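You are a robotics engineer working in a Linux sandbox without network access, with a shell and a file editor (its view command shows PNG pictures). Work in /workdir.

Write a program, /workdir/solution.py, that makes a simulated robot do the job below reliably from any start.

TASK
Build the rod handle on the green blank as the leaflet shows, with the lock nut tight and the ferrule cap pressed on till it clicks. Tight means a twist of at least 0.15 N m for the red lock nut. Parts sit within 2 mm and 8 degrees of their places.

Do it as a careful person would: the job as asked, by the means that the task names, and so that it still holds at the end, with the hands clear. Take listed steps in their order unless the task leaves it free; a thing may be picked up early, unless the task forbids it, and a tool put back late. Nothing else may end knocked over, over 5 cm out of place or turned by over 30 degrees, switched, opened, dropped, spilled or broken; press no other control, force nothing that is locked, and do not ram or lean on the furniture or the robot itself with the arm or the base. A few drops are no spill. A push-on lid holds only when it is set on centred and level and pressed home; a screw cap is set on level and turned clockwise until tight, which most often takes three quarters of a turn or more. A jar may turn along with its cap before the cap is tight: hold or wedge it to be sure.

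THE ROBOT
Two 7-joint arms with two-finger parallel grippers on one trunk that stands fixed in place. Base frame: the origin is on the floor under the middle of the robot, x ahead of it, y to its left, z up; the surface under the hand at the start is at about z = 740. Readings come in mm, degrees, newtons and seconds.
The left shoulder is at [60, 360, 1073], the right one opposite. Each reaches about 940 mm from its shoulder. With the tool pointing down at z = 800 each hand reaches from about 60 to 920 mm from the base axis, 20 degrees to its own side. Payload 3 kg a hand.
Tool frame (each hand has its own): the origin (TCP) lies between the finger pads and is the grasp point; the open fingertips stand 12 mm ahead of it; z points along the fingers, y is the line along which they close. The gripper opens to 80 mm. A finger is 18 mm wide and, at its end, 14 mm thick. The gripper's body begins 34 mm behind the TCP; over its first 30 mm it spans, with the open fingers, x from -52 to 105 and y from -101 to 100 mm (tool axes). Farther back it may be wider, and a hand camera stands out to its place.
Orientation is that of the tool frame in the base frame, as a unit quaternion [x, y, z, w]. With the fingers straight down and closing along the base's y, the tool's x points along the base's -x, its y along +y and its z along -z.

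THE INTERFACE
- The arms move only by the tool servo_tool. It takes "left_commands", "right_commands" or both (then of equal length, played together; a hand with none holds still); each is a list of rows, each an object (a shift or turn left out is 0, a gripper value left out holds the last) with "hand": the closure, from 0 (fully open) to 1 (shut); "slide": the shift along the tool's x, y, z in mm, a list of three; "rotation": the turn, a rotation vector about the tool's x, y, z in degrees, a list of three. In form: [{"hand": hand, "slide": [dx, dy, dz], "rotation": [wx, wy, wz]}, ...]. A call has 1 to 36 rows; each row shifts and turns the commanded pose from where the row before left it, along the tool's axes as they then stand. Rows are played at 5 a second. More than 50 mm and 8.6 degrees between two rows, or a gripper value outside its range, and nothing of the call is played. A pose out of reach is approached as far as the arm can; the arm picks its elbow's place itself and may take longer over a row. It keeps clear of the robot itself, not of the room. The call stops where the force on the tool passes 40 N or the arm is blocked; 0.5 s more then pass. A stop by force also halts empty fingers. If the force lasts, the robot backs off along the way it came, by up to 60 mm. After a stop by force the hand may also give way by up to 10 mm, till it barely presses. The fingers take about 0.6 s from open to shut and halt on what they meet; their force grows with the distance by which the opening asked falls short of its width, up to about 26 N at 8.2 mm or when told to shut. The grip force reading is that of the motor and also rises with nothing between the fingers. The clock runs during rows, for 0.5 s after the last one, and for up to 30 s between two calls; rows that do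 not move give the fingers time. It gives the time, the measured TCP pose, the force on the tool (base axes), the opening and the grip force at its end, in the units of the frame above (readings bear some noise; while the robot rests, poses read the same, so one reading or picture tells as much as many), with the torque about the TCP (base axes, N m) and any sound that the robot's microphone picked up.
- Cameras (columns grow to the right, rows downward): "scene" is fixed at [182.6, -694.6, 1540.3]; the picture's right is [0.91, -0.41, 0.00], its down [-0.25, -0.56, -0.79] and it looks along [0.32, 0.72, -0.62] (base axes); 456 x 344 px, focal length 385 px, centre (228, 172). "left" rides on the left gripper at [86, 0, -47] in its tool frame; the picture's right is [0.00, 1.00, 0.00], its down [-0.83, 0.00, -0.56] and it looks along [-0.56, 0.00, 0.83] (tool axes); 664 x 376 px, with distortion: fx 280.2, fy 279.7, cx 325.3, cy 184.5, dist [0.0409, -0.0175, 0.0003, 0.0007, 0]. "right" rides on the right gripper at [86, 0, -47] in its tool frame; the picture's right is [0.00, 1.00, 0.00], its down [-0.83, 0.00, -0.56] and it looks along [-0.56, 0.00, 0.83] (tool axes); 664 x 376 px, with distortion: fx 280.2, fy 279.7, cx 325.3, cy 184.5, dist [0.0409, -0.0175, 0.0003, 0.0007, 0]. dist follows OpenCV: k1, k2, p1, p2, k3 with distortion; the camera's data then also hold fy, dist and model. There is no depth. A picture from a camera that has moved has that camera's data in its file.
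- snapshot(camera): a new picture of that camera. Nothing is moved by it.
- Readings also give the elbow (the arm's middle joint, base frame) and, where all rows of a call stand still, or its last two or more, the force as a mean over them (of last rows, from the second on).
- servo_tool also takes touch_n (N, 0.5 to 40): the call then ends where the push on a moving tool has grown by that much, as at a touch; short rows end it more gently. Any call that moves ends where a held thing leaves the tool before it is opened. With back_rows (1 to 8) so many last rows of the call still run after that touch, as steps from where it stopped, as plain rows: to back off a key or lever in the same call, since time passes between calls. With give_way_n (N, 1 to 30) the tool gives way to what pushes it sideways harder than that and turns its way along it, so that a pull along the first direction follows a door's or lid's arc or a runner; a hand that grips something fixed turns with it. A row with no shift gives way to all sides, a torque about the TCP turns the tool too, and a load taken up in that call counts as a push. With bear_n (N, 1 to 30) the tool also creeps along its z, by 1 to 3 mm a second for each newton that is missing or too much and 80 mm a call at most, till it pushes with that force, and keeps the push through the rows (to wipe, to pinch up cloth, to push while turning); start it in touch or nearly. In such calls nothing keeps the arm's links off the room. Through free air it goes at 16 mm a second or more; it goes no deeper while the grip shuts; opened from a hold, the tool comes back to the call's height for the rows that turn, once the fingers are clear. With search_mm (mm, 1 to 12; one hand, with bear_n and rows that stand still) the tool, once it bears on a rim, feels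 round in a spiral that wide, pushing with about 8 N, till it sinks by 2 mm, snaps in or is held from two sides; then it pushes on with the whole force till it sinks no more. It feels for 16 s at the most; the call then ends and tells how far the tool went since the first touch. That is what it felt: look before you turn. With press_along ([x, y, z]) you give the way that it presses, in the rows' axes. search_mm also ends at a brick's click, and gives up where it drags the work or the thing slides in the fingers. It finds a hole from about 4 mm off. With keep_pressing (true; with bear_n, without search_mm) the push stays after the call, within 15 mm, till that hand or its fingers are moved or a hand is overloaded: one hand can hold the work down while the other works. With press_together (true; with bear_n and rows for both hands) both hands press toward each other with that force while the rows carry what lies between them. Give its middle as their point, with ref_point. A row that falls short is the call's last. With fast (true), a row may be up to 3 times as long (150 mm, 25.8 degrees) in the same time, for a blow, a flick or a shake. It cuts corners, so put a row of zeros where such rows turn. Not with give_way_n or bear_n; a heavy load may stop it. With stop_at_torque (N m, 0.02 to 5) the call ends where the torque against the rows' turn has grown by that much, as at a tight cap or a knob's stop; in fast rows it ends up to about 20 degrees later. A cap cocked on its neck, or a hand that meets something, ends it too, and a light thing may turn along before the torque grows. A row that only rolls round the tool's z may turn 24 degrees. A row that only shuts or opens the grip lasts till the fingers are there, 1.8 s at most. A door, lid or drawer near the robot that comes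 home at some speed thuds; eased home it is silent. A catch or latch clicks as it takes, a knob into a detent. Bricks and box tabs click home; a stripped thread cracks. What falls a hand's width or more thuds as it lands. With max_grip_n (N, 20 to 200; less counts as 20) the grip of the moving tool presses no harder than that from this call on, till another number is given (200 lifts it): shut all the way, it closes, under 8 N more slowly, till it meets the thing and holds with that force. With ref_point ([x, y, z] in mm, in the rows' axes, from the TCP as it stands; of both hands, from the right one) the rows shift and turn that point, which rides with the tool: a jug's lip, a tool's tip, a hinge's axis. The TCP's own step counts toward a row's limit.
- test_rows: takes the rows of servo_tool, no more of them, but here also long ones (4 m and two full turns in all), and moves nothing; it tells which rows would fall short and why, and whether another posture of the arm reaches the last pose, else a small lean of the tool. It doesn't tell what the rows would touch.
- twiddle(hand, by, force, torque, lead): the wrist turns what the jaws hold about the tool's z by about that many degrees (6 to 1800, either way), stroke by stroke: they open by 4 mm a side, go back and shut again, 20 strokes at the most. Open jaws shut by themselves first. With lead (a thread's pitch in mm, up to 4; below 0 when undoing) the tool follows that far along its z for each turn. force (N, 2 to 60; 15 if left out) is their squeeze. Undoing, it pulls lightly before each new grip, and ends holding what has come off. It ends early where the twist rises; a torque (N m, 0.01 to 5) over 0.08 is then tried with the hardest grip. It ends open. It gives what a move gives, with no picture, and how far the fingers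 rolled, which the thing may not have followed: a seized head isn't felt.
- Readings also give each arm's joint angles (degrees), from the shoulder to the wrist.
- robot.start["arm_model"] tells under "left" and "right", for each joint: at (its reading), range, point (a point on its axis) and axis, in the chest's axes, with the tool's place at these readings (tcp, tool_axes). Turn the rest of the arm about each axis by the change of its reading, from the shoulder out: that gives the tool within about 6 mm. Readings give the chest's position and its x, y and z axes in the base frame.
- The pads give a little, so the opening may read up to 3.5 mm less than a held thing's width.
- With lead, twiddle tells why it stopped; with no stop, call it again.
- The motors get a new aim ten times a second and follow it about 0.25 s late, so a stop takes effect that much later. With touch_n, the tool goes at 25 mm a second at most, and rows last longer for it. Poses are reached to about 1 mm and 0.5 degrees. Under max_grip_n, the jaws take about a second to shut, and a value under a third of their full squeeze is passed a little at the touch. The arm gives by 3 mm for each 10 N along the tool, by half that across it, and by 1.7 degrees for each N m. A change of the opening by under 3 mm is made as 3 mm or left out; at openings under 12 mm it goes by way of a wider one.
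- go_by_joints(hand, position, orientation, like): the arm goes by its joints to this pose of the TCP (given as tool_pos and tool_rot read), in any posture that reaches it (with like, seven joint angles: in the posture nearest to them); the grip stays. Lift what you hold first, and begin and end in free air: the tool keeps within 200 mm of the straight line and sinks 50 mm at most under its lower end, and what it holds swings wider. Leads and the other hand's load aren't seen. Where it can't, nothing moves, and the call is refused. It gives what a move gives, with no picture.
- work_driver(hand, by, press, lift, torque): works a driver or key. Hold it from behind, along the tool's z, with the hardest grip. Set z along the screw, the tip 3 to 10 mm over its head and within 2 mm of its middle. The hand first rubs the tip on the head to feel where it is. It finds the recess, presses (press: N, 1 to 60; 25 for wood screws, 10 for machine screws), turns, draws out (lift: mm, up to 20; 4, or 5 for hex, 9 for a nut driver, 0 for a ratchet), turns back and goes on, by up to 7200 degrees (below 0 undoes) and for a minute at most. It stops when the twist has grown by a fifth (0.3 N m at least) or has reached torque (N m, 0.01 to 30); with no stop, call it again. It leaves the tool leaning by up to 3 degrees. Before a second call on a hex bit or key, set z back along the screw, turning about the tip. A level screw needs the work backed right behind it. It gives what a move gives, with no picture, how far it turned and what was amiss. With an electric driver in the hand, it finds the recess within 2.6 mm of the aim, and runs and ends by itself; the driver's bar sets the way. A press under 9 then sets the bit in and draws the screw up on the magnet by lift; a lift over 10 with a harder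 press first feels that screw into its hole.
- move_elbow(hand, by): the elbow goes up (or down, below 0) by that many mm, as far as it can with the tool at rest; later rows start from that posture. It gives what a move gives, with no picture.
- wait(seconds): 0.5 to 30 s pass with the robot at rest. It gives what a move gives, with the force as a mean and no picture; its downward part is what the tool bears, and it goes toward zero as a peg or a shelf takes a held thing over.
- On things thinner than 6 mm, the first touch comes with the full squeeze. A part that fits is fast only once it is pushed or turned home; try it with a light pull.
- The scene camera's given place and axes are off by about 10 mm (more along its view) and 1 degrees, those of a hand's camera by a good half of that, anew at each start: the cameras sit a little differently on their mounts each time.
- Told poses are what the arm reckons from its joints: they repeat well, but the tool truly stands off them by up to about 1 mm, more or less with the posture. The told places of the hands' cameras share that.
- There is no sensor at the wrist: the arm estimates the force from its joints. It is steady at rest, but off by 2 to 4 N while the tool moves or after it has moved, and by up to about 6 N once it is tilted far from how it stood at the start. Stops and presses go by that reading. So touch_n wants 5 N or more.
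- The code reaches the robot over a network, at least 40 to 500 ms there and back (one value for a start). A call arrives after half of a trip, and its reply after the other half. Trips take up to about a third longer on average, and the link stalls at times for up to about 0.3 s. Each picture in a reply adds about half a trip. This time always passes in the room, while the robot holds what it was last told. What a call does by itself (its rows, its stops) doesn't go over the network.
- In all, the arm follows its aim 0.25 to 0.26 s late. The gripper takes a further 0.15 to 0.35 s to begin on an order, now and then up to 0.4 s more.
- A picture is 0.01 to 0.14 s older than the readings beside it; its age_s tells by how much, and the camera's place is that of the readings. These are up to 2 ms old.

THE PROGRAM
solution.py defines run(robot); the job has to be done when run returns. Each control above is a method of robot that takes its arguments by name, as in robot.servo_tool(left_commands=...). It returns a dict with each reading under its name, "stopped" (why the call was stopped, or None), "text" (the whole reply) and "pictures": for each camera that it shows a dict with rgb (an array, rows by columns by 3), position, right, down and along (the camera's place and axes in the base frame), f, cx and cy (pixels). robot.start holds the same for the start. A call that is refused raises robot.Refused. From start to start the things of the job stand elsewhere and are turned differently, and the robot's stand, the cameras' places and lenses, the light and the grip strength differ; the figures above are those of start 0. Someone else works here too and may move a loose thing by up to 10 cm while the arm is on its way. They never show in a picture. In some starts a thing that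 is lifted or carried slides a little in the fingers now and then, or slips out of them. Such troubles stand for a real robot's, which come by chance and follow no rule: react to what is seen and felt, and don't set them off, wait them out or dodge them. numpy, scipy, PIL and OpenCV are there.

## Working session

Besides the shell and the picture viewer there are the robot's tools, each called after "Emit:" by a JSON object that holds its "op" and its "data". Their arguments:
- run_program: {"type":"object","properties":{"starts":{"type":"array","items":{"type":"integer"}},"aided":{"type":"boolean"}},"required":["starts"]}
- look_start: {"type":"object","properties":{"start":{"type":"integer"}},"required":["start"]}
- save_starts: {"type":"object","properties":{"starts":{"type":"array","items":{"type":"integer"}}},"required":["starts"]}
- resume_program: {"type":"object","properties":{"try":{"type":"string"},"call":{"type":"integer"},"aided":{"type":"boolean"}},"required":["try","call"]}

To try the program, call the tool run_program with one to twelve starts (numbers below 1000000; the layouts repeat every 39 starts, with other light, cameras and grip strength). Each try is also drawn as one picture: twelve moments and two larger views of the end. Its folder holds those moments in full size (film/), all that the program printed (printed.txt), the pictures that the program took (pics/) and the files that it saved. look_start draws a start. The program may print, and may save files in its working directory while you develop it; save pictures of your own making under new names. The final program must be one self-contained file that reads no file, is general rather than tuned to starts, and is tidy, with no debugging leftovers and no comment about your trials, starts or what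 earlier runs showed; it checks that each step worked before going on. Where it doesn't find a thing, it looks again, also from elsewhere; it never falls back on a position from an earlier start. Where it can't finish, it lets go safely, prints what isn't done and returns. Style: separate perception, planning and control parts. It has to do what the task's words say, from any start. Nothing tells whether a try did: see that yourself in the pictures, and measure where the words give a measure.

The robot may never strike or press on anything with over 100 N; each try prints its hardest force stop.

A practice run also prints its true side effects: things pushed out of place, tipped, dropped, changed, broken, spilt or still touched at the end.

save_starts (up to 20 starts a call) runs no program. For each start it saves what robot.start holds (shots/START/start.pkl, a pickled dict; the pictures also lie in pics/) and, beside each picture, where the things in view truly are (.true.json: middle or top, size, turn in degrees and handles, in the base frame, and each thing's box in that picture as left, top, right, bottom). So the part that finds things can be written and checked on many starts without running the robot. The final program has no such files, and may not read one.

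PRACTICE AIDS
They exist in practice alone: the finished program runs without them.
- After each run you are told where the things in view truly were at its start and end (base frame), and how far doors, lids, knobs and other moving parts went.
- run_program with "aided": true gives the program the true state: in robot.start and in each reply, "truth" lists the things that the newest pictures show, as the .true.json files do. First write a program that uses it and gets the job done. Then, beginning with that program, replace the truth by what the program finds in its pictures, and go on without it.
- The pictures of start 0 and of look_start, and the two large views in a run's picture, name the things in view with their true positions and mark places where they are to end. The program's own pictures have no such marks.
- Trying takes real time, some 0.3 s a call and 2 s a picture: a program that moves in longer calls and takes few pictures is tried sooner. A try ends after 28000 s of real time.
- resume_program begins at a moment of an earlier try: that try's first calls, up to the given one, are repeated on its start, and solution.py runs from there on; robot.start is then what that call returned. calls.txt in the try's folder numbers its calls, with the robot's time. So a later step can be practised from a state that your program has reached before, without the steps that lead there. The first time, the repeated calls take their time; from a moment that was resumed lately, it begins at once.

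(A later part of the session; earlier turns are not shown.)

```bash
cd /workdir; cat src/f_held.py src/h_chain.py src/i_room.py src/j_routes.py
```

```text
# ======================================================================================
# Perception: a part in the fingers, and the handle on the blank
# ======================================================================================

THREADED_SCORE = 0.54


def centred(held, kind):
    """A part's pose in the tool's frame after the flat pads have closed on it and drawn its axis between them."""
    axis = held.R[:, 2]
    middle = held.apply(kind.shape.height / 2 * UP) * [1, 0, 1]
    R = axes_along(unit(axis * [1, 0, 1])) @ axes_along(axis).T @ held.R
    return Pose(middle - kind.shape.height / 2 * R[:, 2], R)


def measure_sag(view, kind, pose):
    """How far a held part hangs below the pose that it should have, or 0 where the picture doesn't tell."""
    sags = np.arange(-2.0, 10.1, 0.5)
    scores = outline_scores(view, kind.shape, pose, -sags[:, None] * UP)
    return sags[scores.argmax()] if scores.max() > max(0.2, 1.2 * scores[sags == 0]) else 0.0


def measure_tip(view, foot, bare_from):
    """The blank's tip as this view places it."""
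    def place(numbers):
        return foot.shifted([numbers[0], numbers[1], 0])

    numbers, _ = fit_outlines([(view, BareBlank(bare_from))], lambda n, *_: view.pose.inverse().times(place(n)), [0.7, 0.7])
    return place(numbers).apply(BLANK_HEIGHT * UP)


def threaded_score(view, kind, pose):
    """How well the view bears out a part on the blank at about that pose, by its outline and its colour."""
    shape = Threaded(kind.shape)
    shift, support = fit_outlines([(view, shape)], lambda n, *_: view.pose.inverse().times(pose.shifted(n)),
                                  [0.5, 0.5, 1.0], (2.5, 1.5))
    top = np.vstack([circle(radius, kind.shape.height) for radius in top_radii(kind.shape)])
    top = top[shape.shows(top, pose.local(view.pose.p))]
    colour = np.mean(likeness(kind, view.tones_at(pose.shifted(shift).apply(top))))
    return max(support[0] + 0.4 * colour, 0.75 * colour)


def find_on_blank(view, kind, place):
    """How far over its place on the blank a part sits, level or cocked; None if the view doesn't show it."""
    if threaded_score(view, kind, place) > THREADED_SCORE:
        return 0.0
    middle, trials = kind.shape.height / 2 * UP, []
    lifts = np.arange(5.0, TABLE_Z + BLANK_HEIGHT - place.p[2])
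    for lean in (np.zeros(3), *circle(15, 0, 6)):
        pose = place.times(Pose(middle - turn(lean) @ middle, turn(lean)))
        lift = lifts[outline_scores(view, Threaded(kind.shape), pose, lifts[:, None] * UP).argmax()]
        trials.append((threaded_score(view, kind, pose.shifted(lift * UP)), lift))
    score, lift = max(trials)
    return lift if score > THREADED_SCORE + 0.1 else None
# ======================================================================================
# Planning: the arms' reach and bulk
# ======================================================================================

Posture = namedtuple("Posture", "points axes p R")
Balls = namedtuple("Balls", "centres radii")
WRIST_BEHIND, WRIST_ASIDE, EASY_STRETCH, FULL_STRETCH = 207.0, 88.0, 698.0, 722.0
FULL_OPENING = 80.0

CAMERA = np.array([86.0, 0, -47])
HAND_BALLS = np.array(
    [(0, y, z, 20) for y in np.linspace(-81, 81, 11) for z in (-54, -80)]  # body
    + [(-36, 0, -63, 17), (-30, 0, -76, 20)]  # the block on its back
    + [(93, y, -62, 21) for y in (-9, 9)] + [(72, 0, -85, 14), (52, 0, -100, 14)]  # camera and stalk
    + [(0, y, -128, 36) for y in (-52, 52)] + [(0, 0, z, 48) for z in (-130, -170, -210, -250)], float)  # wrist
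FOREARM_BALLS = np.array([(0, 0, 52), (0, 40, 52), (0, 80, 50), (50, 78, 45), (100, 75, 40), (150, 50, 48), (200, 20, 55),
                          (290, 0, 62)], float)


def finger_points(opening):
    """Points all over the two fingers, in the tool's frame."""
    tip = [(x, y, z) for x in np.linspace(-9, 9, 5) for y in np.linspace(0, 15, 4) for z in (12, 2, -8)]
    root = [(x, y, z) for x in (-10, 0, 10) for y in (0, 21, 28) for z in (-8, -21, -34)]
    points = np.array(tip + root) + [0, opening / 2, 0]
    return np.vstack([points, points * [1, -1, 1]])


def carried(points, p, R):
    """Points of the tool's frame at each of many poses."""
    return points @ R.transpose(0, 2, 1) + p[:, None]


class Chain:
    """An arm's kinematics, for many postures at once."""

    def __init__(self, model, chest):
        self.home = np.array(model["at"], float)
        self.range = np.array(model["range"], float)
        self.points = chest.apply(model["point"])
        self.axes = unit(np.array(model["axis"], float) @ chest.R.T)
        self.tool = chest.times(Pose(np.array(model["tcp"], float), np.array(model["tool_axes"], float).T))
        self.shoulder = self.points[1]
        self.inward = -np.sign(self.shoulder[1])
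        self.skew = np.array([np.cross(np.eye(3), axis) for axis in self.axes])

    def bearing(self, place):
        return np.degrees(np.arctan2(place[..., 1] - self.shoulder[1], place[..., 0] - self.shoulder[0]))

    def forward(self, joints):
        angle = np.radians(joints - self.home)[:, :, None, None]
        turns = np.eye(3) + np.sin(angle) * self.skew + (1 - np.cos(angle)) * (self.skew @ self.skew)
        R, shift = np.broadcast_to(np.eye(3), (len(joints), 3, 3)), 0.0
        points, axes = np.empty((2, len(joints), 7, 3))
        for i in range(7):
            points[:, i], axes[:, i] = R @ self.points[i] + shift, R @ self.axes[i]
            R = R @ turns[:, i]
            shift = points[:, i] - R @ self.points[i]
        return Posture(points, axes, R @ self.tool.p + shift, R @ self.tool.R)

    def follow(self, joints, p, R, rounds=3, swivel=None):
        """The least change of the joints that brings the tool to the poses, and by how many mm it misses.

        With a swivel, the third joint is drawn toward that angle as far as the pose leaves it free.
        """
        lever = 300.0
        for remaining in range(rounds, -1, -1):
            now = self.forward(joints)
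            miss = np.concatenate([(p - now.p) / lever, np.cross(now.R, R, axis=-2).sum(axis=-1) / 2], axis=1)
            if not remaining:
                return joints, np.linalg.norm(p - now.p, axis=1) + lever * np.linalg.norm(R - now.R, axis=(1, 2)) / 1.4
            rates = np.concatenate([np.cross(now.axes, now.p[:, None] - now.points) / lever, now.axes], axis=2)
            wish = np.zeros_like(joints)
            if swivel is not None and remaining > 3:
                wish[:, 2] = np.clip(np.radians(swivel - joints[:, 2]), -0.3, 0.3)
            normal = rates.transpose(0, 2, 1) @ rates + 3e-4 * np.eye(6)
            wanted = miss - (wish[:, None] @ rates)[:, 0]
            step = wish + (rates @ np.linalg.solve(normal, wanted[..., None]))[..., 0]
            joints = joints + np.degrees(step / np.maximum(1, np.abs(step).max(axis=1, keepdims=True) / 0.35))
            joints[:, 3] = np.maximum(joints[:, 3], 30)

    def solve(self, p, R, swivel):
        """Elbow-up joint angles for the poses, and by how many mm they miss."""
        joints = np.tile([0.0, 25, 0, 95, 0, 60, 0], (len(p), 1))
        joints[:, 0] = self.axes[0, 2] * self.bearing(p - WRIST_BEHIND * R[:, :, 2])
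        rest = self.forward(joints).R.transpose(0, 2, 1) @ R
        roll = np.arctan2(rest[:, 1, 0] - rest[:, 0, 1], rest[:, 0, 0] + rest[:, 1, 1])
        joints[:, 6] = np.degrees(roll) * (self.axes[6] @ self.tool.R[:, 2])
        joints, miss = self.follow(joints, p, R, 18, swivel)
        middle = self.range.mean(axis=1)
        return (joints - middle + 180) % 360 - 180 + middle, miss

    def stretch(self, p, R):
        """The least distance between shoulder and wrist that the poses need."""
        to_shoulder = self.shoulder - p + WRIST_BEHIND * R[:, :, 2]
        along = (to_shoulder * R[:, :, 2]).sum(axis=1)
        return np.hypot(along, np.sqrt((to_shoulder ** 2).sum(axis=1) - along ** 2) - WRIST_ASIDE)

    def drawn_in(self, p, R, stretch=EASY_STRETCH):
        """The places, drawn in level toward the shoulder until they need no more than that stretch."""
        for _ in range(4):
            p = p + np.maximum(self.stretch(p, R) - stretch, 0)[:, None] * unit((self.shoulder - p) * [1, 1, 0])
        return p

    def within_reach(self, pose):
        return Pose(self.drawn_in(pose.p[None], pose.R[None], EASY_STRETCH + 8)[0], pose.R)

    def slack(self, joints):
        """How many degrees the joints keep from their ends and from a fully stretched elbow."""
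        ends = np.minimum(joints - self.range[:, 0], self.range[:, 1] - joints).min(axis=1)
        return np.minimum(ends, joints[:, 3] - 32)

    def link_balls(self, posture):
        """Balls that hold the upper arm and the forearm, whose neck bends inward, at each of many postures."""
        shoulder, elbow, wrist = (posture.points[:, i] for i in (1, 3, 4))
        forearm, inward = posture.axes[:, 4], self.inward * posture.axes[:, 5]
        back = forearm * np.sign(((elbow - wrist) * forearm).sum(axis=1, keepdims=True))
        centres = [wrist + along * back + aside * inward for along, aside, _ in FOREARM_BALLS]
        centres += [(wrist + posture.p - WRIST_BEHIND * posture.R[:, :, 2]) / 2, elbow, (elbow + shoulder) / 2]
        return Balls(np.stack(centres, axis=1), np.r_[FOREARM_BALLS[:, 2], 46, 95, 80])

    def balls(self, joints):
        """Balls that hold the whole arm but for its fingers, at one posture."""
        posture = self.forward(joints[None])
        links = self.link_balls(posture)
        return Balls(np.vstack([carried(HAND_BALLS[:, :3], posture.p, posture.R)[0], links.centres[0]]),
                     np.r_[HAND_BALLS[:, 3], links.radii])
# ======================================================================================
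# Planning: what is in the way
# ======================================================================================

BACKDROP_LEAN, BACKDROP_HEIGHT = np.radians(30), 270.0
FINGER_MARGIN, HAND_MARGIN, LINK_MARGIN, ARM_MARGIN, SIGHT_MARGIN = 1.5, 3.0, 8.0, 20.0, 4.0
Column = namedtuple("Column", "place radius height")


def prism_distance(side, top):
    """The distance from an upright prism, given the distances from its side and from its top."""
    return np.where((side > 0) & (top > 0), np.hypot(side, top), np.maximum(side, top))


def column_round(part):
    hull = part.pose.apply(part.kind.shape.hull)
    return Column(part.middle, np.linalg.norm((hull - part.middle)[:, :2], axis=1).max(), hull[:, 2].max() - TABLE_Z)


class Room:
    """The blank's foot, the height built on it, the loose parts, the backdrop, and the grips that came to nothing."""

    def __init__(self, foot, backdrop):
        self.foot, self.built, self.parts = foot, CHUCK_HEIGHT, []
        self.failed_grips = []
        self.backdrop = MAP_STEP * cv2.distanceTransform((~backdrop).astype(np.uint8), cv2.DIST_L2, 5)

    @property
    def tip(self):
        return self.foot.apply(BLANK_HEIGHT * UP)

    def without(self, *parts):
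        room = copy(self)
        room.parts = [part for part in self.parts if part not in parts]
        return room

    def resting_height(self, kind):
        """The height over the table at which the foot of the next part comes to rest on the blank."""
        return {CAP: BLANK_HEIGHT - CAP_DEPTH, NUT: self.built + NUT_TRAVEL}.get(kind, self.built)

    def columns(self):
        fixture = [(24.0, CHUCK_HEIGHT), (BUTT.shape.radius, min(self.built, 130)), (GRIP.shape.radius, self.built),
                   (BLANK_RADIUS, BLANK_HEIGHT)]
        return [Column(self.foot.p, *size) for size in fixture] + [column_round(part) for part in self.parts]

    def distance(self, points, columns):
        """How far points are from the plate, the backdrop and the columns."""
        x, y, height = np.moveaxis((points - TABLE_Z * UP).astype(np.float32), -1, 0)
        outside = np.abs(self.foot.local(points)[..., :2]) - PLATE.half
        gap = prism_distance(prism_distance(outside[..., 0], outside[..., 1]), height - PLATE.height)
        row = np.clip((x - np.tan(BACKDROP_LEAN) * height - MAP_X[0]) / MAP_STEP + 0.5, 0, len(MAP_X) - 1).astype(int)
        column = np.clip((y - MAP_Y[0]) / MAP_STEP + 0.5, 0, len(MAP_Y) - 1).astype(int)
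        gap = np.minimum(gap, prism_distance(np.cos(BACKDROP_LEAN) * self.backdrop[row, column] - 2, height - BACKDROP_HEIGHT))
        for place, radius, top in columns:
            if height.min() < top + 100:
                gap = np.minimum(gap, prism_distance(np.hypot(x - place[0], y - place[1]) - radius, height - top))
        return gap

    def leeway(self, centres, radii, columns):
        """For each set of balls, how far it keeps from things; below 0 where it meets the table."""
        over_table = (centres[..., 2] - radii).min(axis=-1) - TABLE_Z
        gap = (self.distance(centres, columns) - radii).min(axis=-1)
        return np.where(over_table < 0, over_table, gap)

    def hand_leeway(self, p, R, opening, columns):
        return np.minimum(self.leeway(carried(finger_points(opening), p, R), FINGER_MARGIN, columns),
                          self.leeway(carried(HAND_BALLS[:, :3], p, R), HAND_BALLS[:, 3] + HAND_MARGIN, columns))

    def sight_leeway(self, p, R, target, columns):
        """How far the hand camera's line of sight to the target keeps from things."""
        eye = carried(CAMERA[None], p, R)
        return self.leeway(eye + np.linspace(0.1, 0.75, 12)[:, None] * (target - eye), SIGHT_MARGIN, columns)

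    def arm_leeway(self, chain, joints, other, columns):
        """How far the links keep from things, and the hand and links from the other arm's balls."""
        posture = chain.forward(joints)
        links = chain.link_balls(posture)
        centres = np.concatenate([carried(HAND_BALLS[:, :3], posture.p, posture.R), links.centres], axis=1)
        apart = cdist(centres.reshape(-1, 3), other.centres).reshape(len(centres), -1, len(other.radii)) - other.radii
        apart = (apart.min(axis=2) - np.r_[HAND_BALLS[:, 3], links.radii]).min(axis=1)
        return np.minimum(apart - ARM_MARGIN, self.leeway(links.centres, links.radii + LINK_MARGIN, columns))
# ======================================================================================
# Planning: ways down to the work
# ======================================================================================

SWIVELS, WIDE_SWIVELS = (0.0, -35.0, 35.0), (0.0, -35.0, 35.0, -70.0, 70.0, -105.0, 105.0)
LEAST_SLACK = 4.0
TRAVEL_CLEARANCE = 66.0  # a move by joints may sink by 50 mm


@dataclass
class Way:
    """The tool's poses at a piece of work, from the first to the deepest, and how little they are liked."""
    poses: list
    cost: float = 0.0


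@dataclass
class Route:
    """An arm's way from high in free air down to a piece of work."""
    arm: "Arm"
    joints: np.ndarray  # at the first pose of the descent
    descent: list
    work: list
    work_joints: np.ndarray  # at the last pose of the work
    opening: float
    leeway: float
    cost: float


def shortage(value, plenty):
    return np.clip(1 - value / plenty, 0, 1) ** 2


def poses_between(first, second, step=35.0, angle=15.0):
    """Steps from many poses to as many others, the latter included."""
    turns = Rotation.from_matrix(first.R.transpose(0, 2, 1) @ second.R).as_rotvec()
    count = max(np.linalg.norm(second.p - first.p, axis=1).max() / step, np.degrees(np.linalg.norm(turns, axis=1).max()) / angle)
    return [Pose(first.p + share * (second.p - first.p), first.R @ Rotation.from_rotvec(share * turns).as_matrix())
            for share in np.linspace(0, 1, int(count) + 2)[1:]]


def plan_routes(arm, room, columns, ways, opening, hang=0.0, swivels=SWIVELS, neighbour=None, target=None):
    """The arm's routes to those of the ways that it can go, cheapest first.

    hang: how far a held part reaches below the TCP; neighbour: the other arm's balls, if it isn't parked;
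    target: a point that the hand's camera has to see on the way.
    """
    if not ways:
        return []
    chain = arm.chain
    work = [Pose(*map(np.array, zip(*poses))) for poses in zip(*(way.poses for way in ways))]
    p, R = work[0]
    lowest = np.minimum((carried(HAND_BALLS[:, :3], p, R)[..., 2] - HAND_BALLS[:, 3]).min(axis=1), p[:, 2] - max(hang, 15))
    rise = np.maximum(room.tip[2] + TRAVEL_CLEARANCE - lowest, 0)[:, None] * UP
    stretch = np.maximum(chain.stretch(*work[-1]), EASY_STRETCH)
    descent = [Pose(chain.drawn_in(p + rise, R), R), Pose(chain.drawn_in(p + 0.7 * rise, R, stretch), R)]
    outward = work[::-1] + descent[::-1]
    path = outward[:1] + [pose for pair in zip(outward, outward[1:]) for pose in poses_between(*pair)]

    index, hand_gap = np.nonzero(stretch < FULL_STRETCH)[0], np.full(len(ways), np.inf)
    if target is not None:
        for p in (work[0].p, (work[0].p + 2 * work[-1].p) / 3):
            hand_gap = np.minimum(hand_gap, room.sight_leeway(p, work[0].R, target, columns))
    for p, R in path:
        if len(index):
            hand_gap[index] = np.minimum(hand_gap[index], room.hand_leeway(p[index], R[index], opening, columns))
            index = index[hand_gap[index] >= 0]
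    if not len(index):
        return []
    swivel, index = np.tile(swivels, len(index)), np.repeat(index, len(swivels))
    deepest = joints = chain.solve(path[0].p[index], path[0].R[index], swivel)[0]
    slack = arm_gap = np.full(len(index), np.inf)
    for p, R in path:
        before = joints
        joints, miss = chain.follow(joints, p[index], R[index])
        slack = np.minimum(slack, chain.slack(joints))
        arm_gap = np.minimum(arm_gap, room.arm_leeway(chain, joints, neighbour or arm.neighbour, columns))
        good = (miss < 1) & (slack >= LEAST_SLACK) & (arm_gap >= 0) & (np.abs(joints - before).max(axis=1) < 35)
        index, swivel, deepest, joints, slack, arm_gap = (v[good] for v in (index, swivel, deepest, joints, slack, arm_gap))
        if not len(index):
            return []
    costs = (np.array([ways[i].cost for i in index]) + 6 * shortage(hand_gap[index], 15) + 5 * shortage(arm_gap, 30)
             + 3 * shortage(slack, 25) + np.abs(swivel) / 70 + np.abs(joints - arm.joints).max(axis=1) / 150)
    return [Route(arm, joints[k], [Pose(pose.p[index[k]], pose.R[index[k]]) for pose in descent], ways[index[k]].poses,
                  deepest[k], opening, min(hand_gap[index[k]], arm_gap[k]), costs[k]) for k in np.argsort(costs)]


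def swing_is_clear(arm, room, start, end, neighbour=None):
    """Whether the arm touches nothing as it goes by its joints from one posture to another."""
    joints, columns = np.linspace(start, end, 25), room.columns()
    _, _, p, R = arm.chain.forward(joints)
    return min(room.hand_leeway(p, R, FULL_OPENING, columns).min(),
               room.arm_leeway(arm.chain, joints, neighbour or arm.neighbour, columns).min() + 4) >= 0
```

```bash
cd /workdir; cat src/k_plans.py src/l_handle.py src/m_arm.py
```

```text
# ======================================================================================
# Planning: taking a part and bringing it to the blank or to a better place
# ======================================================================================

YAWS, FINE_YAWS = np.arange(0.0, 360.0, 15.0), np.arange(0.0, 360.0, 5.0)
TILTS = range(-40, 57, 4)
Search = namedtuple("Search", "yaws tilts swivels spare cost")
SEARCHES = (Search(YAWS, range(-24, 25, 8), SWIVELS, 14.0, 0.0),
            Search(FINE_YAWS, TILTS, WIDE_SWIVELS, 14.0, 0.0),
            Search(FINE_YAWS, TILTS, WIDE_SWIVELS, 7.0, 2.0))
EASY_COST = 6.0
LOOK_HEIGHT, TIP_GAP, THREAD_DEPTH = 60.0, 24.0, 25.0
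Transfer = namedtuple("Transfer", "part routes attitude")
Transfer.__doc__ = "A part, the routes to it, and how it is to be set down again (None: it goes on the blank)."


def finger_reach(tilt):
    """How far the fingertips reach below the TCP, with the gap that they keep from the table."""
    return 12 * np.cos(np.radians(tilt)) + 9 * np.sin(np.radians(abs(tilt))) + 2.4


def grip_width(part):
    """How wide a part is between the pads."""
    shape, hold = part.kind.shape, part.kind.hold
    if part.attitude == UPSIDE_DOWN:
        return 2 * shape.radius
    return 2 * float(shape.radius_at(np.linspace(hold - 12, hold + 9, 22)).max())


def plan_grips(arm, room, part, search):
    """Routes that end with the open fingers on both sides of a part, across its axis, cheapest first."""
    kind, (x, y, _) = part.kind, part.pose.R[:, 2]
    along = {UPRIGHT: kind.hold, LYING: min(kind.hold, kind.shape.height - 4), UPSIDE_DOWN: kind.shape.height - kind.hold}
    point = part.pose.apply(along[part.attitude] * UP)
    ground = part.pose.apply(kind.shape.hull)[:, 2].min()
    yaws = np.degrees(np.arctan2(y, x)) + np.array([0, 180]) if part.attitude == LYING else search.yaws
    ways = []
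    for tilt in search.tilts:
        place = np.array([*point[:2], max(point[2], ground + finger_reach(tilt))])
        cost = search.cost + abs(tilt) / 8 * (1.5 if kind.shape.height < 10 else 0.8)
        for grip in (Pose(place, tool_axes(yaw, tilt)) for yaw in yaws):
            failures = sum(np.less(grip.distance(failed), (15, 25)).all() for failed in room.failed_grips)
            ways.append(Way([grip.shifted(LOOK_HEIGHT * UP), grip], cost + 6 * failures))
    return plan_routes(arm, room, room.without(part).columns(), ways, grip_width(part) + search.spare,
                       point[2] - ground, search.swivels, target=part.middle)


def thread_depth(room, kind, held):
    """How far below the blank's tip the foot of a held part is taken before it is let go."""
    if kind.shape.blind:
        return CAP_DEPTH - 2
    return min(held.local(np.zeros(3))[2] + THREAD_DEPTH, BLANK_HEIGHT - room.built - 2)


def plan_threading(arm, room, kind, held):
    """Routes that bring a held part upright over the blank's tip and down on to it, cheapest first."""
    overs = [standing(*room.tip + TIP_GAP * UP, yaw).times(held.inverse()) for yaw in YAWS]
    ways = [Way([over, over.shifted(-(TIP_GAP + thread_depth(room, kind, held)) * UP)]) for over in overs]
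    return plan_routes(arm, room, room.columns(), ways, 2 * kind.shape.radius + 12, held.local(np.zeros(3))[2])


def free_spots(room, count=4):
    """Places with room all round and in easy reach of both arms, well apart from each other."""
    places = shift_grid(380, 20.0)
    places = places[np.abs(places[:, 0]) <= 100] + (460, 0, TABLE_Z)
    gaps = np.minimum(room.distance(places, room.columns()), 110) - np.abs(places[:, 1]) / 8
    spots = []
    for place in places[np.argsort(-gaps)]:
        if len(spots) < count and all(np.linalg.norm(place - spot) > 90 for spot in spots):
            spots.append(place)
    return spots


def plan_setting_down(arm, room, kind, held, attitude):
    """Routes that set a held part on a free spot of the table, upright or lying, cheapest first."""
    shape, spots, ways = kind.shape, free_spots(room), []
    leeway = 0.4 * np.degrees(np.arctan2(shape.profile[0][1], shape.height / 2)) if attitude == UPRIGHT else 8.0
    for tilt in TILTS:
        part = Pose(np.zeros(3), tool_axes(0, tilt)).times(held)
        lean = np.degrees(np.arccos(np.clip(abs(part.R[2, 2]) if shape.reversible else part.R[2, 2], -1, 1)))
        if abs(lean - attitude) <= leeway:
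            height = max(-part.apply(shape.hull)[:, 2].min(), finger_reach(tilt))
            for rank, spot in enumerate(spots):
                ends = [Pose(spot + height * UP, tool_axes(yaw, tilt)) for yaw in YAWS]
                ways += [Way([end.shifted(LOOK_HEIGHT * UP), end], abs(lean - attitude) / 3 + rank / 2) for end in ends]
    hang = np.linalg.norm(held.apply(shape.hull), axis=1).max()
    return plan_routes(arm, room, room.columns(), ways, 2 * shape.radius + 12, hang)


def plan_onward(arm, room, kind, held, attitude):
    if attitude is None:
        return plan_threading(arm, room, kind, held)
    return plan_setting_down(arm, room, kind, held, attitude)


def easiest_transfer(arms, room, parts, attitude):
    """The transfer of whichever of the parts is easiest to take and bring on, or None."""
    choices, onward_costs = [], {}
    for search in SEARCHES:
        grips = [(route, part) for arm in arms for part in parts for route in plan_grips(arm, room, part, search)]
        best = min((cost for cost, _, _ in choices), default=np.inf)
        for route, part in sorted(grips, key=lambda grip: grip[0].cost):
            if route.cost < best:
                held = route.work[-1].inverse().times(part.pose)
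                key = (route.arm, *np.round(held.R[:, 2], 2))
                if key not in onward_costs:
                    onward = plan_onward(route.arm, room.without(part), part.kind, held, attitude)
                    onward_costs[key] = onward[0].cost if onward else np.inf
                choices.append((route.cost + onward_costs[key], route, part))
                best = min(best, choices[-1][0] + 2)
        if best < EASY_COST + 2:
            break
    choices = sorted((choice for choice in choices if choice[0] < np.inf), key=lambda choice: choice[0])
    if not choices:
        return None
    part = choices[0][2]
    return Transfer(part, [route for _, route, other in choices if other is part], attitude)


def next_step(arms, room, parts):
    """The transfer that does most for one of the parts, or None.

    Best is straight to the blank; else it is stood up in a better place, or laid on its side as a step toward that.
    """
    upright = [part for part in parts if part.attitude == UPRIGHT]
    return (easiest_transfer(arms, room, upright, None) or easiest_transfer(arms, room, parts, UPRIGHT)
            or easiest_transfer(arms, room, [part for part in parts if part not in upright], LYING))


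def plan_transfer(arms, room, kind):
    """What to move next so that a part of that kind gets on the blank: itself, or a part in its way; or None."""
    wanted = [part for part in room.parts if part.kind is kind]
    transfer = next_step(arms, room, wanted)
    if transfer:
        return transfer
    unhindered = next_step(arms, room.without(*room.parts), wanted)
    for route in unhindered.routes[:10] if unhindered else []:
        for other in room.without(unhindered.part).parts:
            if not plan_routes(route.arm, room, [column_round(other)], [Way(route.work)], route.opening,
                               swivels=WIDE_SWIVELS, target=unhindered.part.middle):
                transfer = easiest_transfer(arms, room, [other], min(other.attitude, LYING))
                if transfer:
                    return transfer
    return None
# ======================================================================================
# Planning: work on the handle
# ======================================================================================

HEADINGS = np.arange(-150.0, 151.0, 10.0)
STAND_OFF = 45.0


def cheapest_first(routes):
    return sorted(routes, key=lambda route: route.cost)


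def plan_inspection(arms, room):
    """Routes to where a hand's camera has the whole blank in view, from above and from one side."""
    ways = [Way([Pose(room.tip + 25 * UP + 55 * unit(R[:, 0] * [1, 1, 0]), R)], cost)
            for tilt, cost in ((-8, 0.0), (-20, 2.0)) for R in (tool_axes(yaw, tilt) for yaw in YAWS)]
    return cheapest_first(route for arm in arms for route in plan_routes(arm, room, room.columns(), ways, FULL_OPENING))


def side_poses(room, height, heading, tilt, sweep=0.0):
    """A nearly level hand that comes in on the blank at that height, and then goes clockwise round it."""
    place = room.foot.apply(height * UP)
    poses = [Pose(place, tool_axes(heading - angle, tilt)) for angle in np.unique([0.0, sweep])]
    return [poses[0].shifted(-STAND_OFF * unit(poses[0].R[:, 2] * [1, 1, 0]))] + poses


def plan_side_grips(arms, room, height):
    """Routes that end with the open fingers of a nearly level hand on both sides of the blank, cheapest first."""
    ways = [Way(side_poses(room, height, heading, tilt), cost) for heading in HEADINGS for tilt, cost in ((-80, 0.0), (-72, 1.0))]
    return cheapest_first(route for arm in arms for route in plan_routes(arm, room, room.columns(), ways, 46.0))


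def plan_nut_holds(arms, room, seat_height, nut_height):
    """Pairs of a route for the hand that holds the reel seat and routes for the one that turns the nut."""
    turns = [Way(side_poses(room, nut_height, heading, tilt, sweep), cost + (60 - sweep) / 8)
             for heading in HEADINGS for tilt, cost in ((-80, 0.0), (-72, 0.5)) for sweep in (60.0, 40.0)]
    pairs = []
    for holder, turner in (arms, arms[::-1]):
        holds = []
        for hold in plan_side_grips([holder], room, seat_height):
            if len(holds) < 5 and all(hold.work[-1].distance(other.work[-1])[1] > 15 for other in holds):
                holds.append(hold)
        for hold in holds:
            routes = plan_routes(turner, room, room.columns(), turns, 42.0, neighbour=holder.chain.balls(hold.work_joints))
            pairs += [(hold, routes)] if routes else []
    return sorted(pairs, key=lambda pair: pair[0].cost + pair[1][0].cost)


def plan_pressing(arms, room, top):
    """Routes that end with the shut fingertips just over the point, cheapest first."""
    ways = [Way([Pose(top - 12 * R[:, 2] + gap * UP, R) for gap in (20, 5)], abs(tilt) / 2)
            for tilt in (0, -8, 8, -16, 16) for R in (tool_axes(yaw, tilt) for yaw in YAWS)]
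    return cheapest_first(route for arm in arms for route in plan_routes(arm, room, room.columns(), ways, 0.0))
# ======================================================================================
# Control: one arm
# ======================================================================================

ROWS_PER_CALL = 36
PARKED = np.array([400.0, 480.0, 1150.0])
TIGHT_LEEWAY = 10.0


class Mishap(Exception):
    """A step did not work out."""


class Arm:
    """One arm: its newest readings, the pose it was last told, its camera and its moves."""

    def __init__(self, robot, side):
        self.robot, self.side, self.sign = robot, side, 1 if side == "left" else -1
        start = robot.start
        chest = Pose(np.array(start["chest position"], float), np.array(start["chest axes"], float).T)
        self.chain = Chain(start["arm_model"][side], chest)
        self.parked = Pose(PARKED * [1, self.sign, 1], FINGERS_DOWN)
        self.parked_joints = self.chain.solve(self.parked.p[None], self.parked.R[None], np.zeros(1))[0][0]
        self.neighbour = None  # the balls of the other arm when it is parked
        self.way_out, self.heard = [], ""
        self.read(start)
        self.aim = self.pose
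        self.mount = self.told_mount = self.pose.inverse().times(camera_pose(start["pictures"][side]))

    def read(self, reply):
        def value(name):
            return np.array(reply[f"{self.side}_{name}"], float)

        self.reply = reply
        self.pose = Pose(value("tool_pos"), Rotation.from_quat(value("tool_rot")).as_matrix())
        self.joints, self.torque, self.width = value("joint angles"), value("torque"), float(value("width"))
        self.heard += reply.get("heard") or ""

    def look(self):
        """A view from the hand's camera, whose told axes give the tool's more finely than the readings do."""
        picture = self.robot.snapshot(camera=self.side)["pictures"][self.side]
        return View(picture, Pose(self.pose.p, camera_pose(picture).R @ self.told_mount.R.T), self.width, self.mount)

    def steps(self, goals, step=40.0, angle=8.0):
        """The poses, one for each row, on the straight ways from the aim through the goals."""
        poses, last = [], self.aim
        for goal in goals:
            shift, turned = last.distance(goal)
            count = max(1, int(np.ceil(max(shift / step, turned / angle))))
            poses += [last.toward(goal, (i + 1) / count) for i in range(count)]
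            last = goal
        return poses

    def rows(self, poses, opening=None):
        rows = []
        for last, pose in zip([self.aim] + poses, poses):
            rows.append({"slide": last.local(pose.p).tolist(), "rotation": turn_vector(last.R.T @ pose.R).tolist()})
            if opening is not None:
                rows[-1]["hand"] = float(np.clip(1 - opening / FULL_OPENING, 0, 1))
        return rows

    def arrive(self, reply, goal):
        """Takes in a reply and says whether the move was played to its end."""
        self.read(reply)
        shift, turned = self.pose.distance(goal)
        done = not reply["stopped"] and "out of reach" not in reply["text"] and shift < 8 and turned < 4
        self.aim = goal if done else self.pose
        return done

    def play(self, rows, goal, **options):
        return self.arrive(self.robot.servo_tool(**{f"{self.side}_commands": rows}, **options), goal)

    def move(self, *goals, opening=None, step=40.0, angle=8.0, rest=0, **options):
        """Goes straight through the goals and rests there for some rows."""
        poses = self.steps(goals, step, angle) + rest * [goals[-1]]
        calls = [poses[first:first + ROWS_PER_CALL] for first in range(0, len(poses), ROWS_PER_CALL)]
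        return all(self.play(self.rows(some, opening), some[-1], **options) for some in calls)

    def feel_to(self, goal, rest=2):
        """Goes slowly toward the goal until it is there or touches something, and says whether it is there."""
        return self.move(goal, step=5.0, rest=rest, touch_n=9) or self.pose.distance(goal)[0] < 2

    def press_down(self, force, rows=3, **options):
        """Bears down with that force for some rows."""
        self.play(rows * [{}], self.aim, bear_n=force, press_along=(-self.aim.R[2]).tolist(), **options)
        self.aim = self.pose

    def grip(self, force):
        self.move(self.aim, opening=0.0, rest=1, max_grip_n=force)

    def open_to(self, opening, rest=2):
        self.move(self.aim, opening=opening, rest=rest)

    def go_by_joints(self, goal, like):
        try:
            reply = self.robot.go_by_joints(hand=self.side, position=goal.p.tolist(), like=list(map(float, like)),
                                            orientation=Rotation.from_matrix(goal.R).as_quat().tolist())
        except self.robot.Refused:
            return False
        if not self.arrive(reply, goal) and reply["stopped"]:
            raise Mishap(f"the {self.side} arm was stopped: {reply['stopped']}")
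        return np.abs(self.joints - like).max() < 20

    def descend(self, route, opening=None):
        """Goes from the top of a route down to the first pose of its work; gently, where there is little room."""
        self.way_out = route.descent[::-1]
        care = {"touch_n": 15} if route.leeway < TIGHT_LEEWAY else {}
        if not self.move(*route.descent[1:], route.work[0], opening=opening, step=20.0, rest=4, **care):
            self.way_out = [pose for pose in self.way_out if pose.p[2] > self.pose.p[2] - 5]
            raise Mishap(f"the {self.side} arm did not get down to its work: {self.reply['stopped']}")
        self.way_out.insert(0, route.work[0])

    def leave(self):
        """Goes back up the way by which it came down."""
        way, self.way_out = self.way_out, []
        if way and not self.move(*way) and self.reply["stopped"]:
            self.way_out = [pose for pose in way if pose.p[2] > self.pose.p[2] - 5]
            raise Mishap(f"the {self.side} arm was stopped on its way up: {self.reply['stopped']}")

    def park(self):
        self.leave()
        if np.abs(self.joints - self.parked_joints).max() > 15 or self.pose.distance(self.parked)[0] > 20:
            if not self.go_by_joints(self.parked, self.parked_joints):
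                self.move(self.parked)
                self.go_by_joints(self.parked, self.parked_joints)


def move_together(arms, goals, opening=None):
    """Takes both arms straight to their goals in the same rows, and rests them there."""
    count = max(len(arm.steps([goal])) for arm, goal in zip(arms, goals))
    shares = np.minimum(np.arange(1, count + 4) / count, 1)
    commands = {f"{arm.side}_commands": arm.rows([arm.aim.toward(goal, share) for share in shares], opening)
                for arm, goal in zip(arms, goals)}
    reply = arms[0].robot.servo_tool(**commands)
    for arm, goal in zip(arms, goals):
        arm.arrive(reply, goal)
```

```bash
cd /workdir; cat src/n_bench.py src/o_job.py; cat dev/main_spy.py dev/w_full.py dev/build.py
```

```text
# ======================================================================================
# Control: both arms at the bench, and looking it over
# ======================================================================================

Station = namedtuple("Station", "x y z yaw tilt opening")
Station.__doc__ = "Where the left hand takes a picture of the table; the right hand mirrors it."
SURVEYS = ((Station(470, 190, 1075, 0, 22, 80), Station(720, 190, 1075, 0, 22, 20)),
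           (Station(430, 380, 1100, 20, 15, 20), Station(690, 400, 1075, -15, 25, 80)),
           (Station(520, 140, 1130, -30, 10, 20), Station(740, 150, 1075, 25, 10, 80)),
           (Station(400, 620, 1100, 10, 25, 20), Station(660, 640, 1100, 20, 15, 80)))
PLATE_SCORE, CALIBRATION_SUPPORT = 0.3, 0.35


class Bench:
    """The two arms and what is known of the things before them."""

    def __init__(self, robot):
        self.arms = [Arm(robot, side) for side in ("left", "right")]
        for arm in self.arms:
            arm.neighbour = self.other(arm).chain.balls(self.other(arm).parked_joints)
        self.room = None
        self.feet = {}  # the blank's foot as each arm finds it

    def other(self, arm):
        return self.arms[arm is self.arms[0]]

    def park(self):
        for arm in sorted(self.arms, key=lambda arm: not arm.way_out):
            arm.park()

    def enter(self, routes, opening=None, beside=None):
        """Goes down the first of the routes that can be gone.

        The other arm is parked for it, unless it is at work: then beside holds its balls.
        """
        for route in routes[:12]:
            arm = route.arm
            arm.leave()
            if swing_is_clear(arm, self.room, arm.parked_joints, route.joints, beside):
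                if not beside:
                    self.other(arm).park()
                if not swing_is_clear(arm, self.room, arm.joints, route.joints, beside):
                    arm.park()
                if arm.go_by_joints(route.descent[0], route.joints):
                    arm.descend(route, route.opening if opening is None else opening)
                    return route
                note("route failed", arm.joints, route.joints)
        raise Mishap("no arm found a way to its work")

    def survey(self, stations):
        """Views of the table from both hands, arm by arm."""
        views = {arm: [] for arm in self.arms}
        for x, y, z, yaw, tilt, opening in stations:
            goals = [Pose(np.array([x, arm.sign * y, z], float), tool_axes(arm.sign * yaw, tilt)) for arm in self.arms]
            move_together(self.arms, [arm.chain.within_reach(goal) for arm, goal in zip(self.arms, goals)], opening)
            for arm in self.arms:
                views[arm].append(arm.look())
        move_together(self.arms, [arm.parked for arm in self.arms], FULL_OPENING)
        self.park()
        return views

    def calibrate(self, arm, views, plate):
        """Looks down on the blank from three sides, fits the camera's mount and the blank's foot, and says if they fit."""
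        over = arm.chain.within_reach(Pose(plate.p * [1, 1, 0] + (TABLE_Z + BLANK_HEIGHT + 40) * UP, FINGERS_DOWN)).p
        poses = [Pose(over, tool_axes(arm.chain.bearing(over) + yaw)) for yaw in (-70, 0, 70)]
        arm.way_out = [poses[-1].toward(arm.parked, 0.2).shifted(25 * UP)]
        arm.move(poses[0].shifted(30 * UP))
        close_views = []
        for pose in poses:
            arm.move(pose, rest=4)
            close_views.append(arm.look())
        arm.park()
        arm.mount, self.feet[arm], support = calibrate(views + close_views, plate)
        note(arm.side, (arm.mount.p - arm.told_mount.p), self.feet[arm].p, np.round(100 * support.mean(axis=0)))
        return support.mean(axis=0).min() > CALIBRATION_SUPPORT

    def set_up(self):
        """Finds the blank, the cameras' true places and the backdrop, and gives the views of the table."""
        for stations in SURVEYS[:3]:
            views = self.survey(stations)
            table_views = sum(views.values(), [])
            plate, score = max(map(find_plate, table_views), key=lambda found: found[1])
            note("plate", score)
            if score > PLATE_SCORE and all([self.calibrate(arm, views[arm], plate) for arm in self.arms]):
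                left, right = (self.feet[arm] for arm in self.arms)
                if left.distance(right)[0] < 4:
                    foot = left.toward(right, 0.5)
                    self.room = Room(foot, find_backdrop(table_views, foot))
                    return table_views
            for arm in self.arms:
                arm.mount = arm.told_mount
        raise Mishap("the blank was not found")

    def take_stock(self, wanted, views=()):
        """Looks the table over, from more and more places, until all the wanted parts are found."""
        self.park()
        views = list(views)
        for stations in SURVEYS:
            if stations is not SURVEYS[0] or not views:
                views += sum(self.survey(stations).values(), [])
            for view in views:
                cover_fixture(view, self.room.foot, self.room.built)
            self.room.parts = [part for part in find_parts(views, list(dict.fromkeys(wanted))) if part.score > PART_SCORE]
            missing = Counter(wanted) - Counter(part.kind for part in self.room.parts)
            note("parts", len(self.room.parts), "of", len(wanted), [kind.name for kind in missing])
            if not missing:
                return
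# ======================================================================================
# Control: the job
# ======================================================================================

GRIP_FORCE, NUT_GRIP_FORCE, FULL_GRIP = 22.0, 30.0, 200.0
HOVER = 10.0
AIMS = ((0, 0, 3), (0, 0, 5), (1.5, 0, 5), (-1.5, 0, 5), (0, 1.5, 7), (0, -1.5, 7))  # off the tip, and how wide to feel
TIGHT_TWIST, MOST_STROKES = 0.15, 40
PRESSES = (14, 22, 30, 30)
TRIES_PER_PART = 10


@dataclass
class Hold:
    """A part in an arm's fingers: its pose in the tool's frame, and the opening that it took."""
    arm: Arm
    kind: Kind
    pose: Pose
    width: float

    @property
    def lost(self):
        return self.arm.width < self.width - 6

    def check(self):
        if self.lost:
            raise Mishap(f"the {self.kind.name} slipped out of the fingers")


def fits_width(width, expected):
    return -5.0 < width - expected < 2.0


class Job:
    def __init__(self, robot):
        self.bench = Bench(robot)
        self.arms = self.bench.arms
        self.to_do = list(LEAFLET_ORDER)
        self.hold = None

    @property
    def room(self):
        return self.bench.room

    # ---- one part

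    def pick_up(self, part, routes):
        route = self.bench.enter(routes)
        arm, kind = route.arm, part.kind
        self.room.parts.remove(part)
        self.room.failed_grips.append(route.work[-1])
        seen = measure_closely(arm.look(), part)
        note(kind.name, arm.side, "cost %.1f" % route.cost, "leeway %.0f" % route.leeway, yaw_tilt(route.work[-1].R), "seen", seen.pose.p - part.pose.p, "%.2f" % seen.score)
        if seen.score < CLOSE_SCORE:
            raise Mishap(f"the {kind.name} was no longer there")
        over, grip = (pose.shifted(seen.middle - part.middle) for pose in route.work)
        arm.way_out.insert(0, over)
        top = seen.pose.apply(kind.shape.hull)[:, 2].max()
        if not arm.move(over, step=10.0) or not arm.feel_to(grip.shifted((top + 24 - grip.p[2]) * UP)):
            raise Mishap(f"the hand met something over the {kind.name}")
        again = measure_closely(arm.look(), seen)
        note("   again", again.pose.p - seen.pose.p, "%.2f" % again.score)
        if again.score < CLOSE_SCORE or np.linalg.norm(again.middle - seen.middle) > 3:
            raise Mishap(f"the {kind.name} was no longer there")
        if not arm.feel_to(grip):
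            raise Mishap(f"the fingers met something on their way to the {kind.name}")
        arm.grip(GRIP_FORCE)
        note("   grip", arm.pose.p - grip.p, arm.width)
        if not fits_width(arm.width, grip_width(part)):
            arm.open_to(route.opening)
            raise Mishap(f"the fingers did not close on the {kind.name}")
        self.room.failed_grips.pop()
        self.hold = Hold(arm, kind, centred(arm.pose.inverse().times(seen.pose), kind), arm.width)
        arm.leave()
        self.hold.check()

    def let_go(self):
        hold, self.hold = self.hold, None
        hold.arm.open_to(hold.width + 12, rest=4)

    def set_down(self, attitude):
        hold, arm = self.hold, self.hold.arm
        route = self.bench.enter(plan_setting_down(arm, self.room, hold.kind, hold.pose, attitude), opening=0.0)
        hold.check()
        arm.feel_to(route.work[-1])
        self.let_go()
        arm.leave()

    def feel_on(self, start, depth, engaged, width):
        """Lowers the held part from over the tip, feeling for its bore where it touches, and says if it is on."""
        arm = self.hold.arm
        for _ in range(3):
            missing = arm.pose.p[2] - (start.p[2] - HOVER - depth)
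            if missing < 2 or arm.feel_to(arm.aim.shifted(-missing * UP)):
                break
            self.hold.check()
            note("   touch at", arm.pose.p - start.p + HOVER * UP)
            arm.press_down(10, search_mm=width)
            note("   search", arm.pose.p - start.p + HOVER * UP, arm.reply["stopped"])
            if start.p[2] - HOVER - arm.pose.p[2] > engaged:
                break
        self.hold.check()
        return start.p[2] - HOVER - arm.pose.p[2] > engaged

    def thread(self):
        """Puts the held part over the blank's tip and lets it slide down."""
        hold, arm, kind = self.hold, self.hold.arm, self.hold.kind
        self.bench.enter(plan_threading(arm, self.room, kind, hold.pose), opening=0.0)
        hold.check()
        view = arm.look()
        sag = measure_sag(view, kind, view.tool.times(hold.pose))
        tip = measure_tip(view, self.bench.feet[arm], max(self.room.built + 15, 150))
        note("   sag", sag, "tip", tip - self.bench.feet[arm].apply(BLANK_HEIGHT * UP))
        foot = arm.aim.times(hold.pose).p - sag * UP
        over = arm.aim.shifted(tip + HOVER * UP - foot)
        arm.way_out.insert(0, over)
        depth = thread_depth(self.room, kind, hold.pose)
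        for x, y, width in AIMS:
            arm.move(over.shifted((x, y, 0)), step=10.0, rest=4)
            hold.check()
            if self.feel_on(over, depth, CAP_DEPTH - 5 if kind.shape.blind else 18.0, width):
                arm.way_out.insert(0, Pose(np.r_[arm.aim.p[:2], over.p[2]], arm.aim.R))
                note("   down", arm.pose.p - over.p + HOVER * UP, arm.width)
                return self.let_go()
            arm.move(arm.aim.shifted((over.p[2] - arm.aim.p[2]) * UP), step=10.0, rest=4)
            arm.aim = arm.pose
        raise Mishap(f"the {kind.name} would not go on the blank")

    def inspect(self, kind):
        """Looks at the blank, from up to three sides, and tells how far over its place the part sits, or None."""
        routes = plan_inspection(self.arms, self.room)
        for _ in range(3):
            route = self.bench.enter(routes)
            place = self.bench.feet[route.arm].shifted(self.room.resting_height(kind) * UP)
            lift = find_on_blank(route.arm.look(), kind, place)
            note("   inspect", lift)
            routes = [other for other in routes if other.work[0].distance(route.work[0])[1] > 50]
            if lift is not None or not routes:
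                break
        return lift

    def ease_down(self, kind, lift):
        """Takes a part that hangs on the blank by its sides, and lowers it until it is free."""
        height = self.room.resting_height(kind) + lift + kind.shape.height / 2
        route = self.bench.enter(plan_side_grips(self.arms, self.room, height))
        arm = route.arm
        if arm.feel_to(route.work[1]):
            arm.grip(GRIP_FORCE)
            done = arm.feel_to(route.work[1].shifted(-min(lift, 15) * UP))
            note("   ease", arm.width, done, arm.pose.p - route.work[1].p)
            arm.open_to(route.opening)

    def sits(self, kind):
        """Whether a part of that kind is at its place on the blank; one that hangs higher up is eased down first."""
        for _ in range(4):
            lift = self.inspect(kind)
            if not lift:
                return lift is not None
            self.ease_down(kind, lift)
        raise Mishap(f"the {kind.name} is stuck on the blank")

    def advance(self, kind):
        """Makes the next move toward having a part of that kind on the blank, and says whether it is there now."""
        lacking = sum(part.kind is kind for part in self.room.parts) < self.to_do.count(kind)
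        if lacking and self.sits(kind):
            return True
        transfer = plan_transfer(self.arms, self.room, kind)
        if not transfer:
            raise Mishap(f"no {kind.name} was found within reach")
        self.pick_up(transfer.part, transfer.routes)
        if transfer.attitude is not None:
            self.set_down(transfer.attitude)
            return False
        self.thread()
        return self.sits(kind)

    def put_on(self, kind):
        for _ in range(TRIES_PER_PART):
            try:
                if self.advance(kind):
                    return
            except Mishap as mishap:
                note("MISHAP", mishap)
                self.free_hands()
            self.bench.take_stock(self.to_do)
        raise Mishap(f"the {kind.name} could not be put on")

    def free_hands(self):
        """Sets down what is held, and parks the arms."""
        if self.hold and not self.hold.lost:
            self.set_down(UPRIGHT)
        self.hold = None
        self.bench.park()

    # ---- the nut and the cap

    def stroke(self, turner, holder, route):
        """Turns the nut once along the route's arc, and gives the twist that it took at the end."""
        _, start, end = route.work
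        turner.grip(NUT_GRIP_FORCE)
        if not fits_width(turner.width, 2 * NUT.shape.radius):
            raise Mishap("the fingers did not close on the lock nut")
        turner.move(end, angle=4.0, rest=2)
        holder.read(turner.reply)
        strained = turner.torque[2] - holder.torque[2]
        turner.open_to(route.opening)
        holder.read(turner.reply)
        twist = (strained - (turner.torque[2] - holder.torque[2])) / 2
        if not turner.move(start, rest=1):
            raise Mishap("the hand was stopped at the lock nut")
        return twist

    def tighten_nut(self):
        seat = self.room.built - SEAT.rise - HOOD.rise - NUT.rise
        pairs = plan_nut_holds(self.arms, self.room, seat + 10.5, seat + 64)
        self.bench.park()
        hold, turns = pairs[0]
        holder = self.bench.enter([hold]).arm
        if not holder.feel_to(hold.work[1]):
            raise Mishap("the hand met something on its way to the reel seat")
        route = self.bench.enter(turns, beside=holder.chain.balls(holder.joints))
        turner = route.arm
        if not turner.feel_to(route.work[1]):
            raise Mishap("the hand met something on its way to the lock nut")
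        holder.grip(FULL_GRIP)
        note("holder", holder.side, holder.width)
        twists = []
        while len(twists) < MOST_STROKES and not (len(twists) >= 4 and np.mean(twists[-4:]) > TIGHT_TWIST):
            twists.append(self.stroke(turner, holder, route))
        note("twists", np.round(100 * np.array(twists)))
        turner.look()
        holder.open_to(hold.opening)
        turner.park()
        holder.leave()

    def press_cap(self):
        top = self.room.tip + (CAP.shape.height - CAP_DEPTH) * UP
        route = self.bench.enter(plan_pressing(self.arms, self.room, top))
        arm = route.arm
        arm.feel_to(route.work[1].shifted(self.bench.feet[arm].p - self.room.foot.p))
        for force in PRESSES:
            arm.press_down(force, rows=10)
            note("press", force, arm.pose.p, arm.reply.get("heard"), arm.reply["stopped"])
            if any("snap" in arm.heard for arm in self.arms):
                break
        arm.leave()

    def build(self):
        self.bench.take_stock(self.to_do, self.bench.set_up())
        while self.to_do:
            kind = self.to_do[0]
            self.put_on(kind)
            self.to_do.pop(0)
            self.room.built += kind.rise
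            if kind is NUT:
                self.tighten_nut()
            if kind is CAP:
                self.press_cap()
def yaw_tilt(R):
    z=R[:,2]; yaw=np.degrees(np.arctan2(-R[0,1],R[1,1])); return round(yaw),round(np.degrees(np.arctan2(-(z@turn([0,0,yaw])[:,0]),-z[2])))
def run(robot):
    import pickle,sys,traceback,time
    np.set_printoptions(precision=1,suppress=True,linewidth=200)
    log=[]; shots=[]; lines=[]
    global note
    def note(*w): lines.append(f'[{len(log)}] '+' '.join(str(x) for x in w))
    saved=pickle.load(open(RESUME,'rb')) if globals().get('RESUME') else None
    class Spy:
        start=saved['start'] if saved else robot.start; Refused=robot.Refused
        def __getattr__(s,n):
            def f(**k):
                r=getattr(robot,n)(**k)
                if n=='snapshot': s.pic=r['pictures'][k['camera']]
                log.append((n,k,{a:b for a,b in r.items() if a not in('pictures',)}))
                if 'leant' in r.get('text',''): note('LEANT',[l for l in r['text'].split('\n') if 'leant' in l])
                return r
            return f
    spy=Spy(); job=Job(spy); look=Arm.look
    if saved:
        r=robot.wait(seconds=0.5)
        for a in job.arms: a.read(r); a.aim=a.pose; a.mount=Pose(*saved['mounts'][a.side]); job.bench.feet[a]=Pose(*saved['feet'][a.side])
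    job.saved=saved; job.spy=spy; job.log=log
    def spied(arm):
        v=look(arm); f=sys._getframe(1)
        loc={k:(tuple(x) if isinstance(x,Pose) else x.name if isinstance(x,Kind) else (x.kind.name,tuple(x.pose)) if isinstance(x,(Part,Hold)) else None) for k,x in f.f_locals.items() if isinstance(x,(Pose,Kind,Part,Hold))}
        shots.append(dict(call=len(log),tag=f.f_code.co_name,line=f.f_lineno,side=arm.side,pic=spy.pic,tool=tuple(v.tool),width=arm.width,todo=len(job.to_do),built=job.room.built if job.room else 0,loc=loc))
        return v
    Arm.look=spied
    t=time.process_time()
    try:
        work(job)
    except Exception:
        note(traceback.format_exc())
    print('left',len(job.to_do),'calls',len(log),'pics',len(shots),'cpu',round(time.process_time()-t),'touches',sum('touch at' in l for l in lines),[l[:110] for l in lines if 'MISHAP' in l or 'Traceback' in l or 'failed' in l or 'LEANT' in l][:4])
    open('notes.txt','w').write('\n'.join(lines)+'\n')
    pickle.dump(dict(new=1,start=dict(spy.start),shots=shots,log=log,feet={k.side:tuple(v) for k,v in job.bench.feet.items()},mounts={a.side:tuple(a.mount) for a in job.arms}),open('spy.pkl','wb'))
def restore(job,done):
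    b=job.bench; foot=b.feet[job.arms[0]].toward(b.feet[job.arms[1]],0.5)
    vs=[View(s['pic'],Pose(*s['tool']),s['width'],Pose(*job.saved['mounts'][s['side']])) for s in job.saved['shots'][:4]]
    b.room=Room(foot,find_backdrop(vs,foot))
    for k in LEAFLET_ORDER[:done]: b.room.built+=k.rise
    job.to_do=list(LEAFLET_ORDER[done:])
def work(job):
    job.build()
    job.bench.park()
import glob,sys
parts=sorted(glob.glob('/workdir/src/[a-y]_*.py'))
main=sys.argv[1:] 
txt='\n\n'.join(open(p).read().rstrip('\n')+'\n' for p in parts)
open('/workdir/dev/lib.py','w').write(txt)
if main and main[0]=='lib': sys.exit()
for m in main: txt+='\n\n'+open(m).read()
open('/workdir/solution.py','w').write(txt)
print(len(txt.splitlines()),'lines')
```

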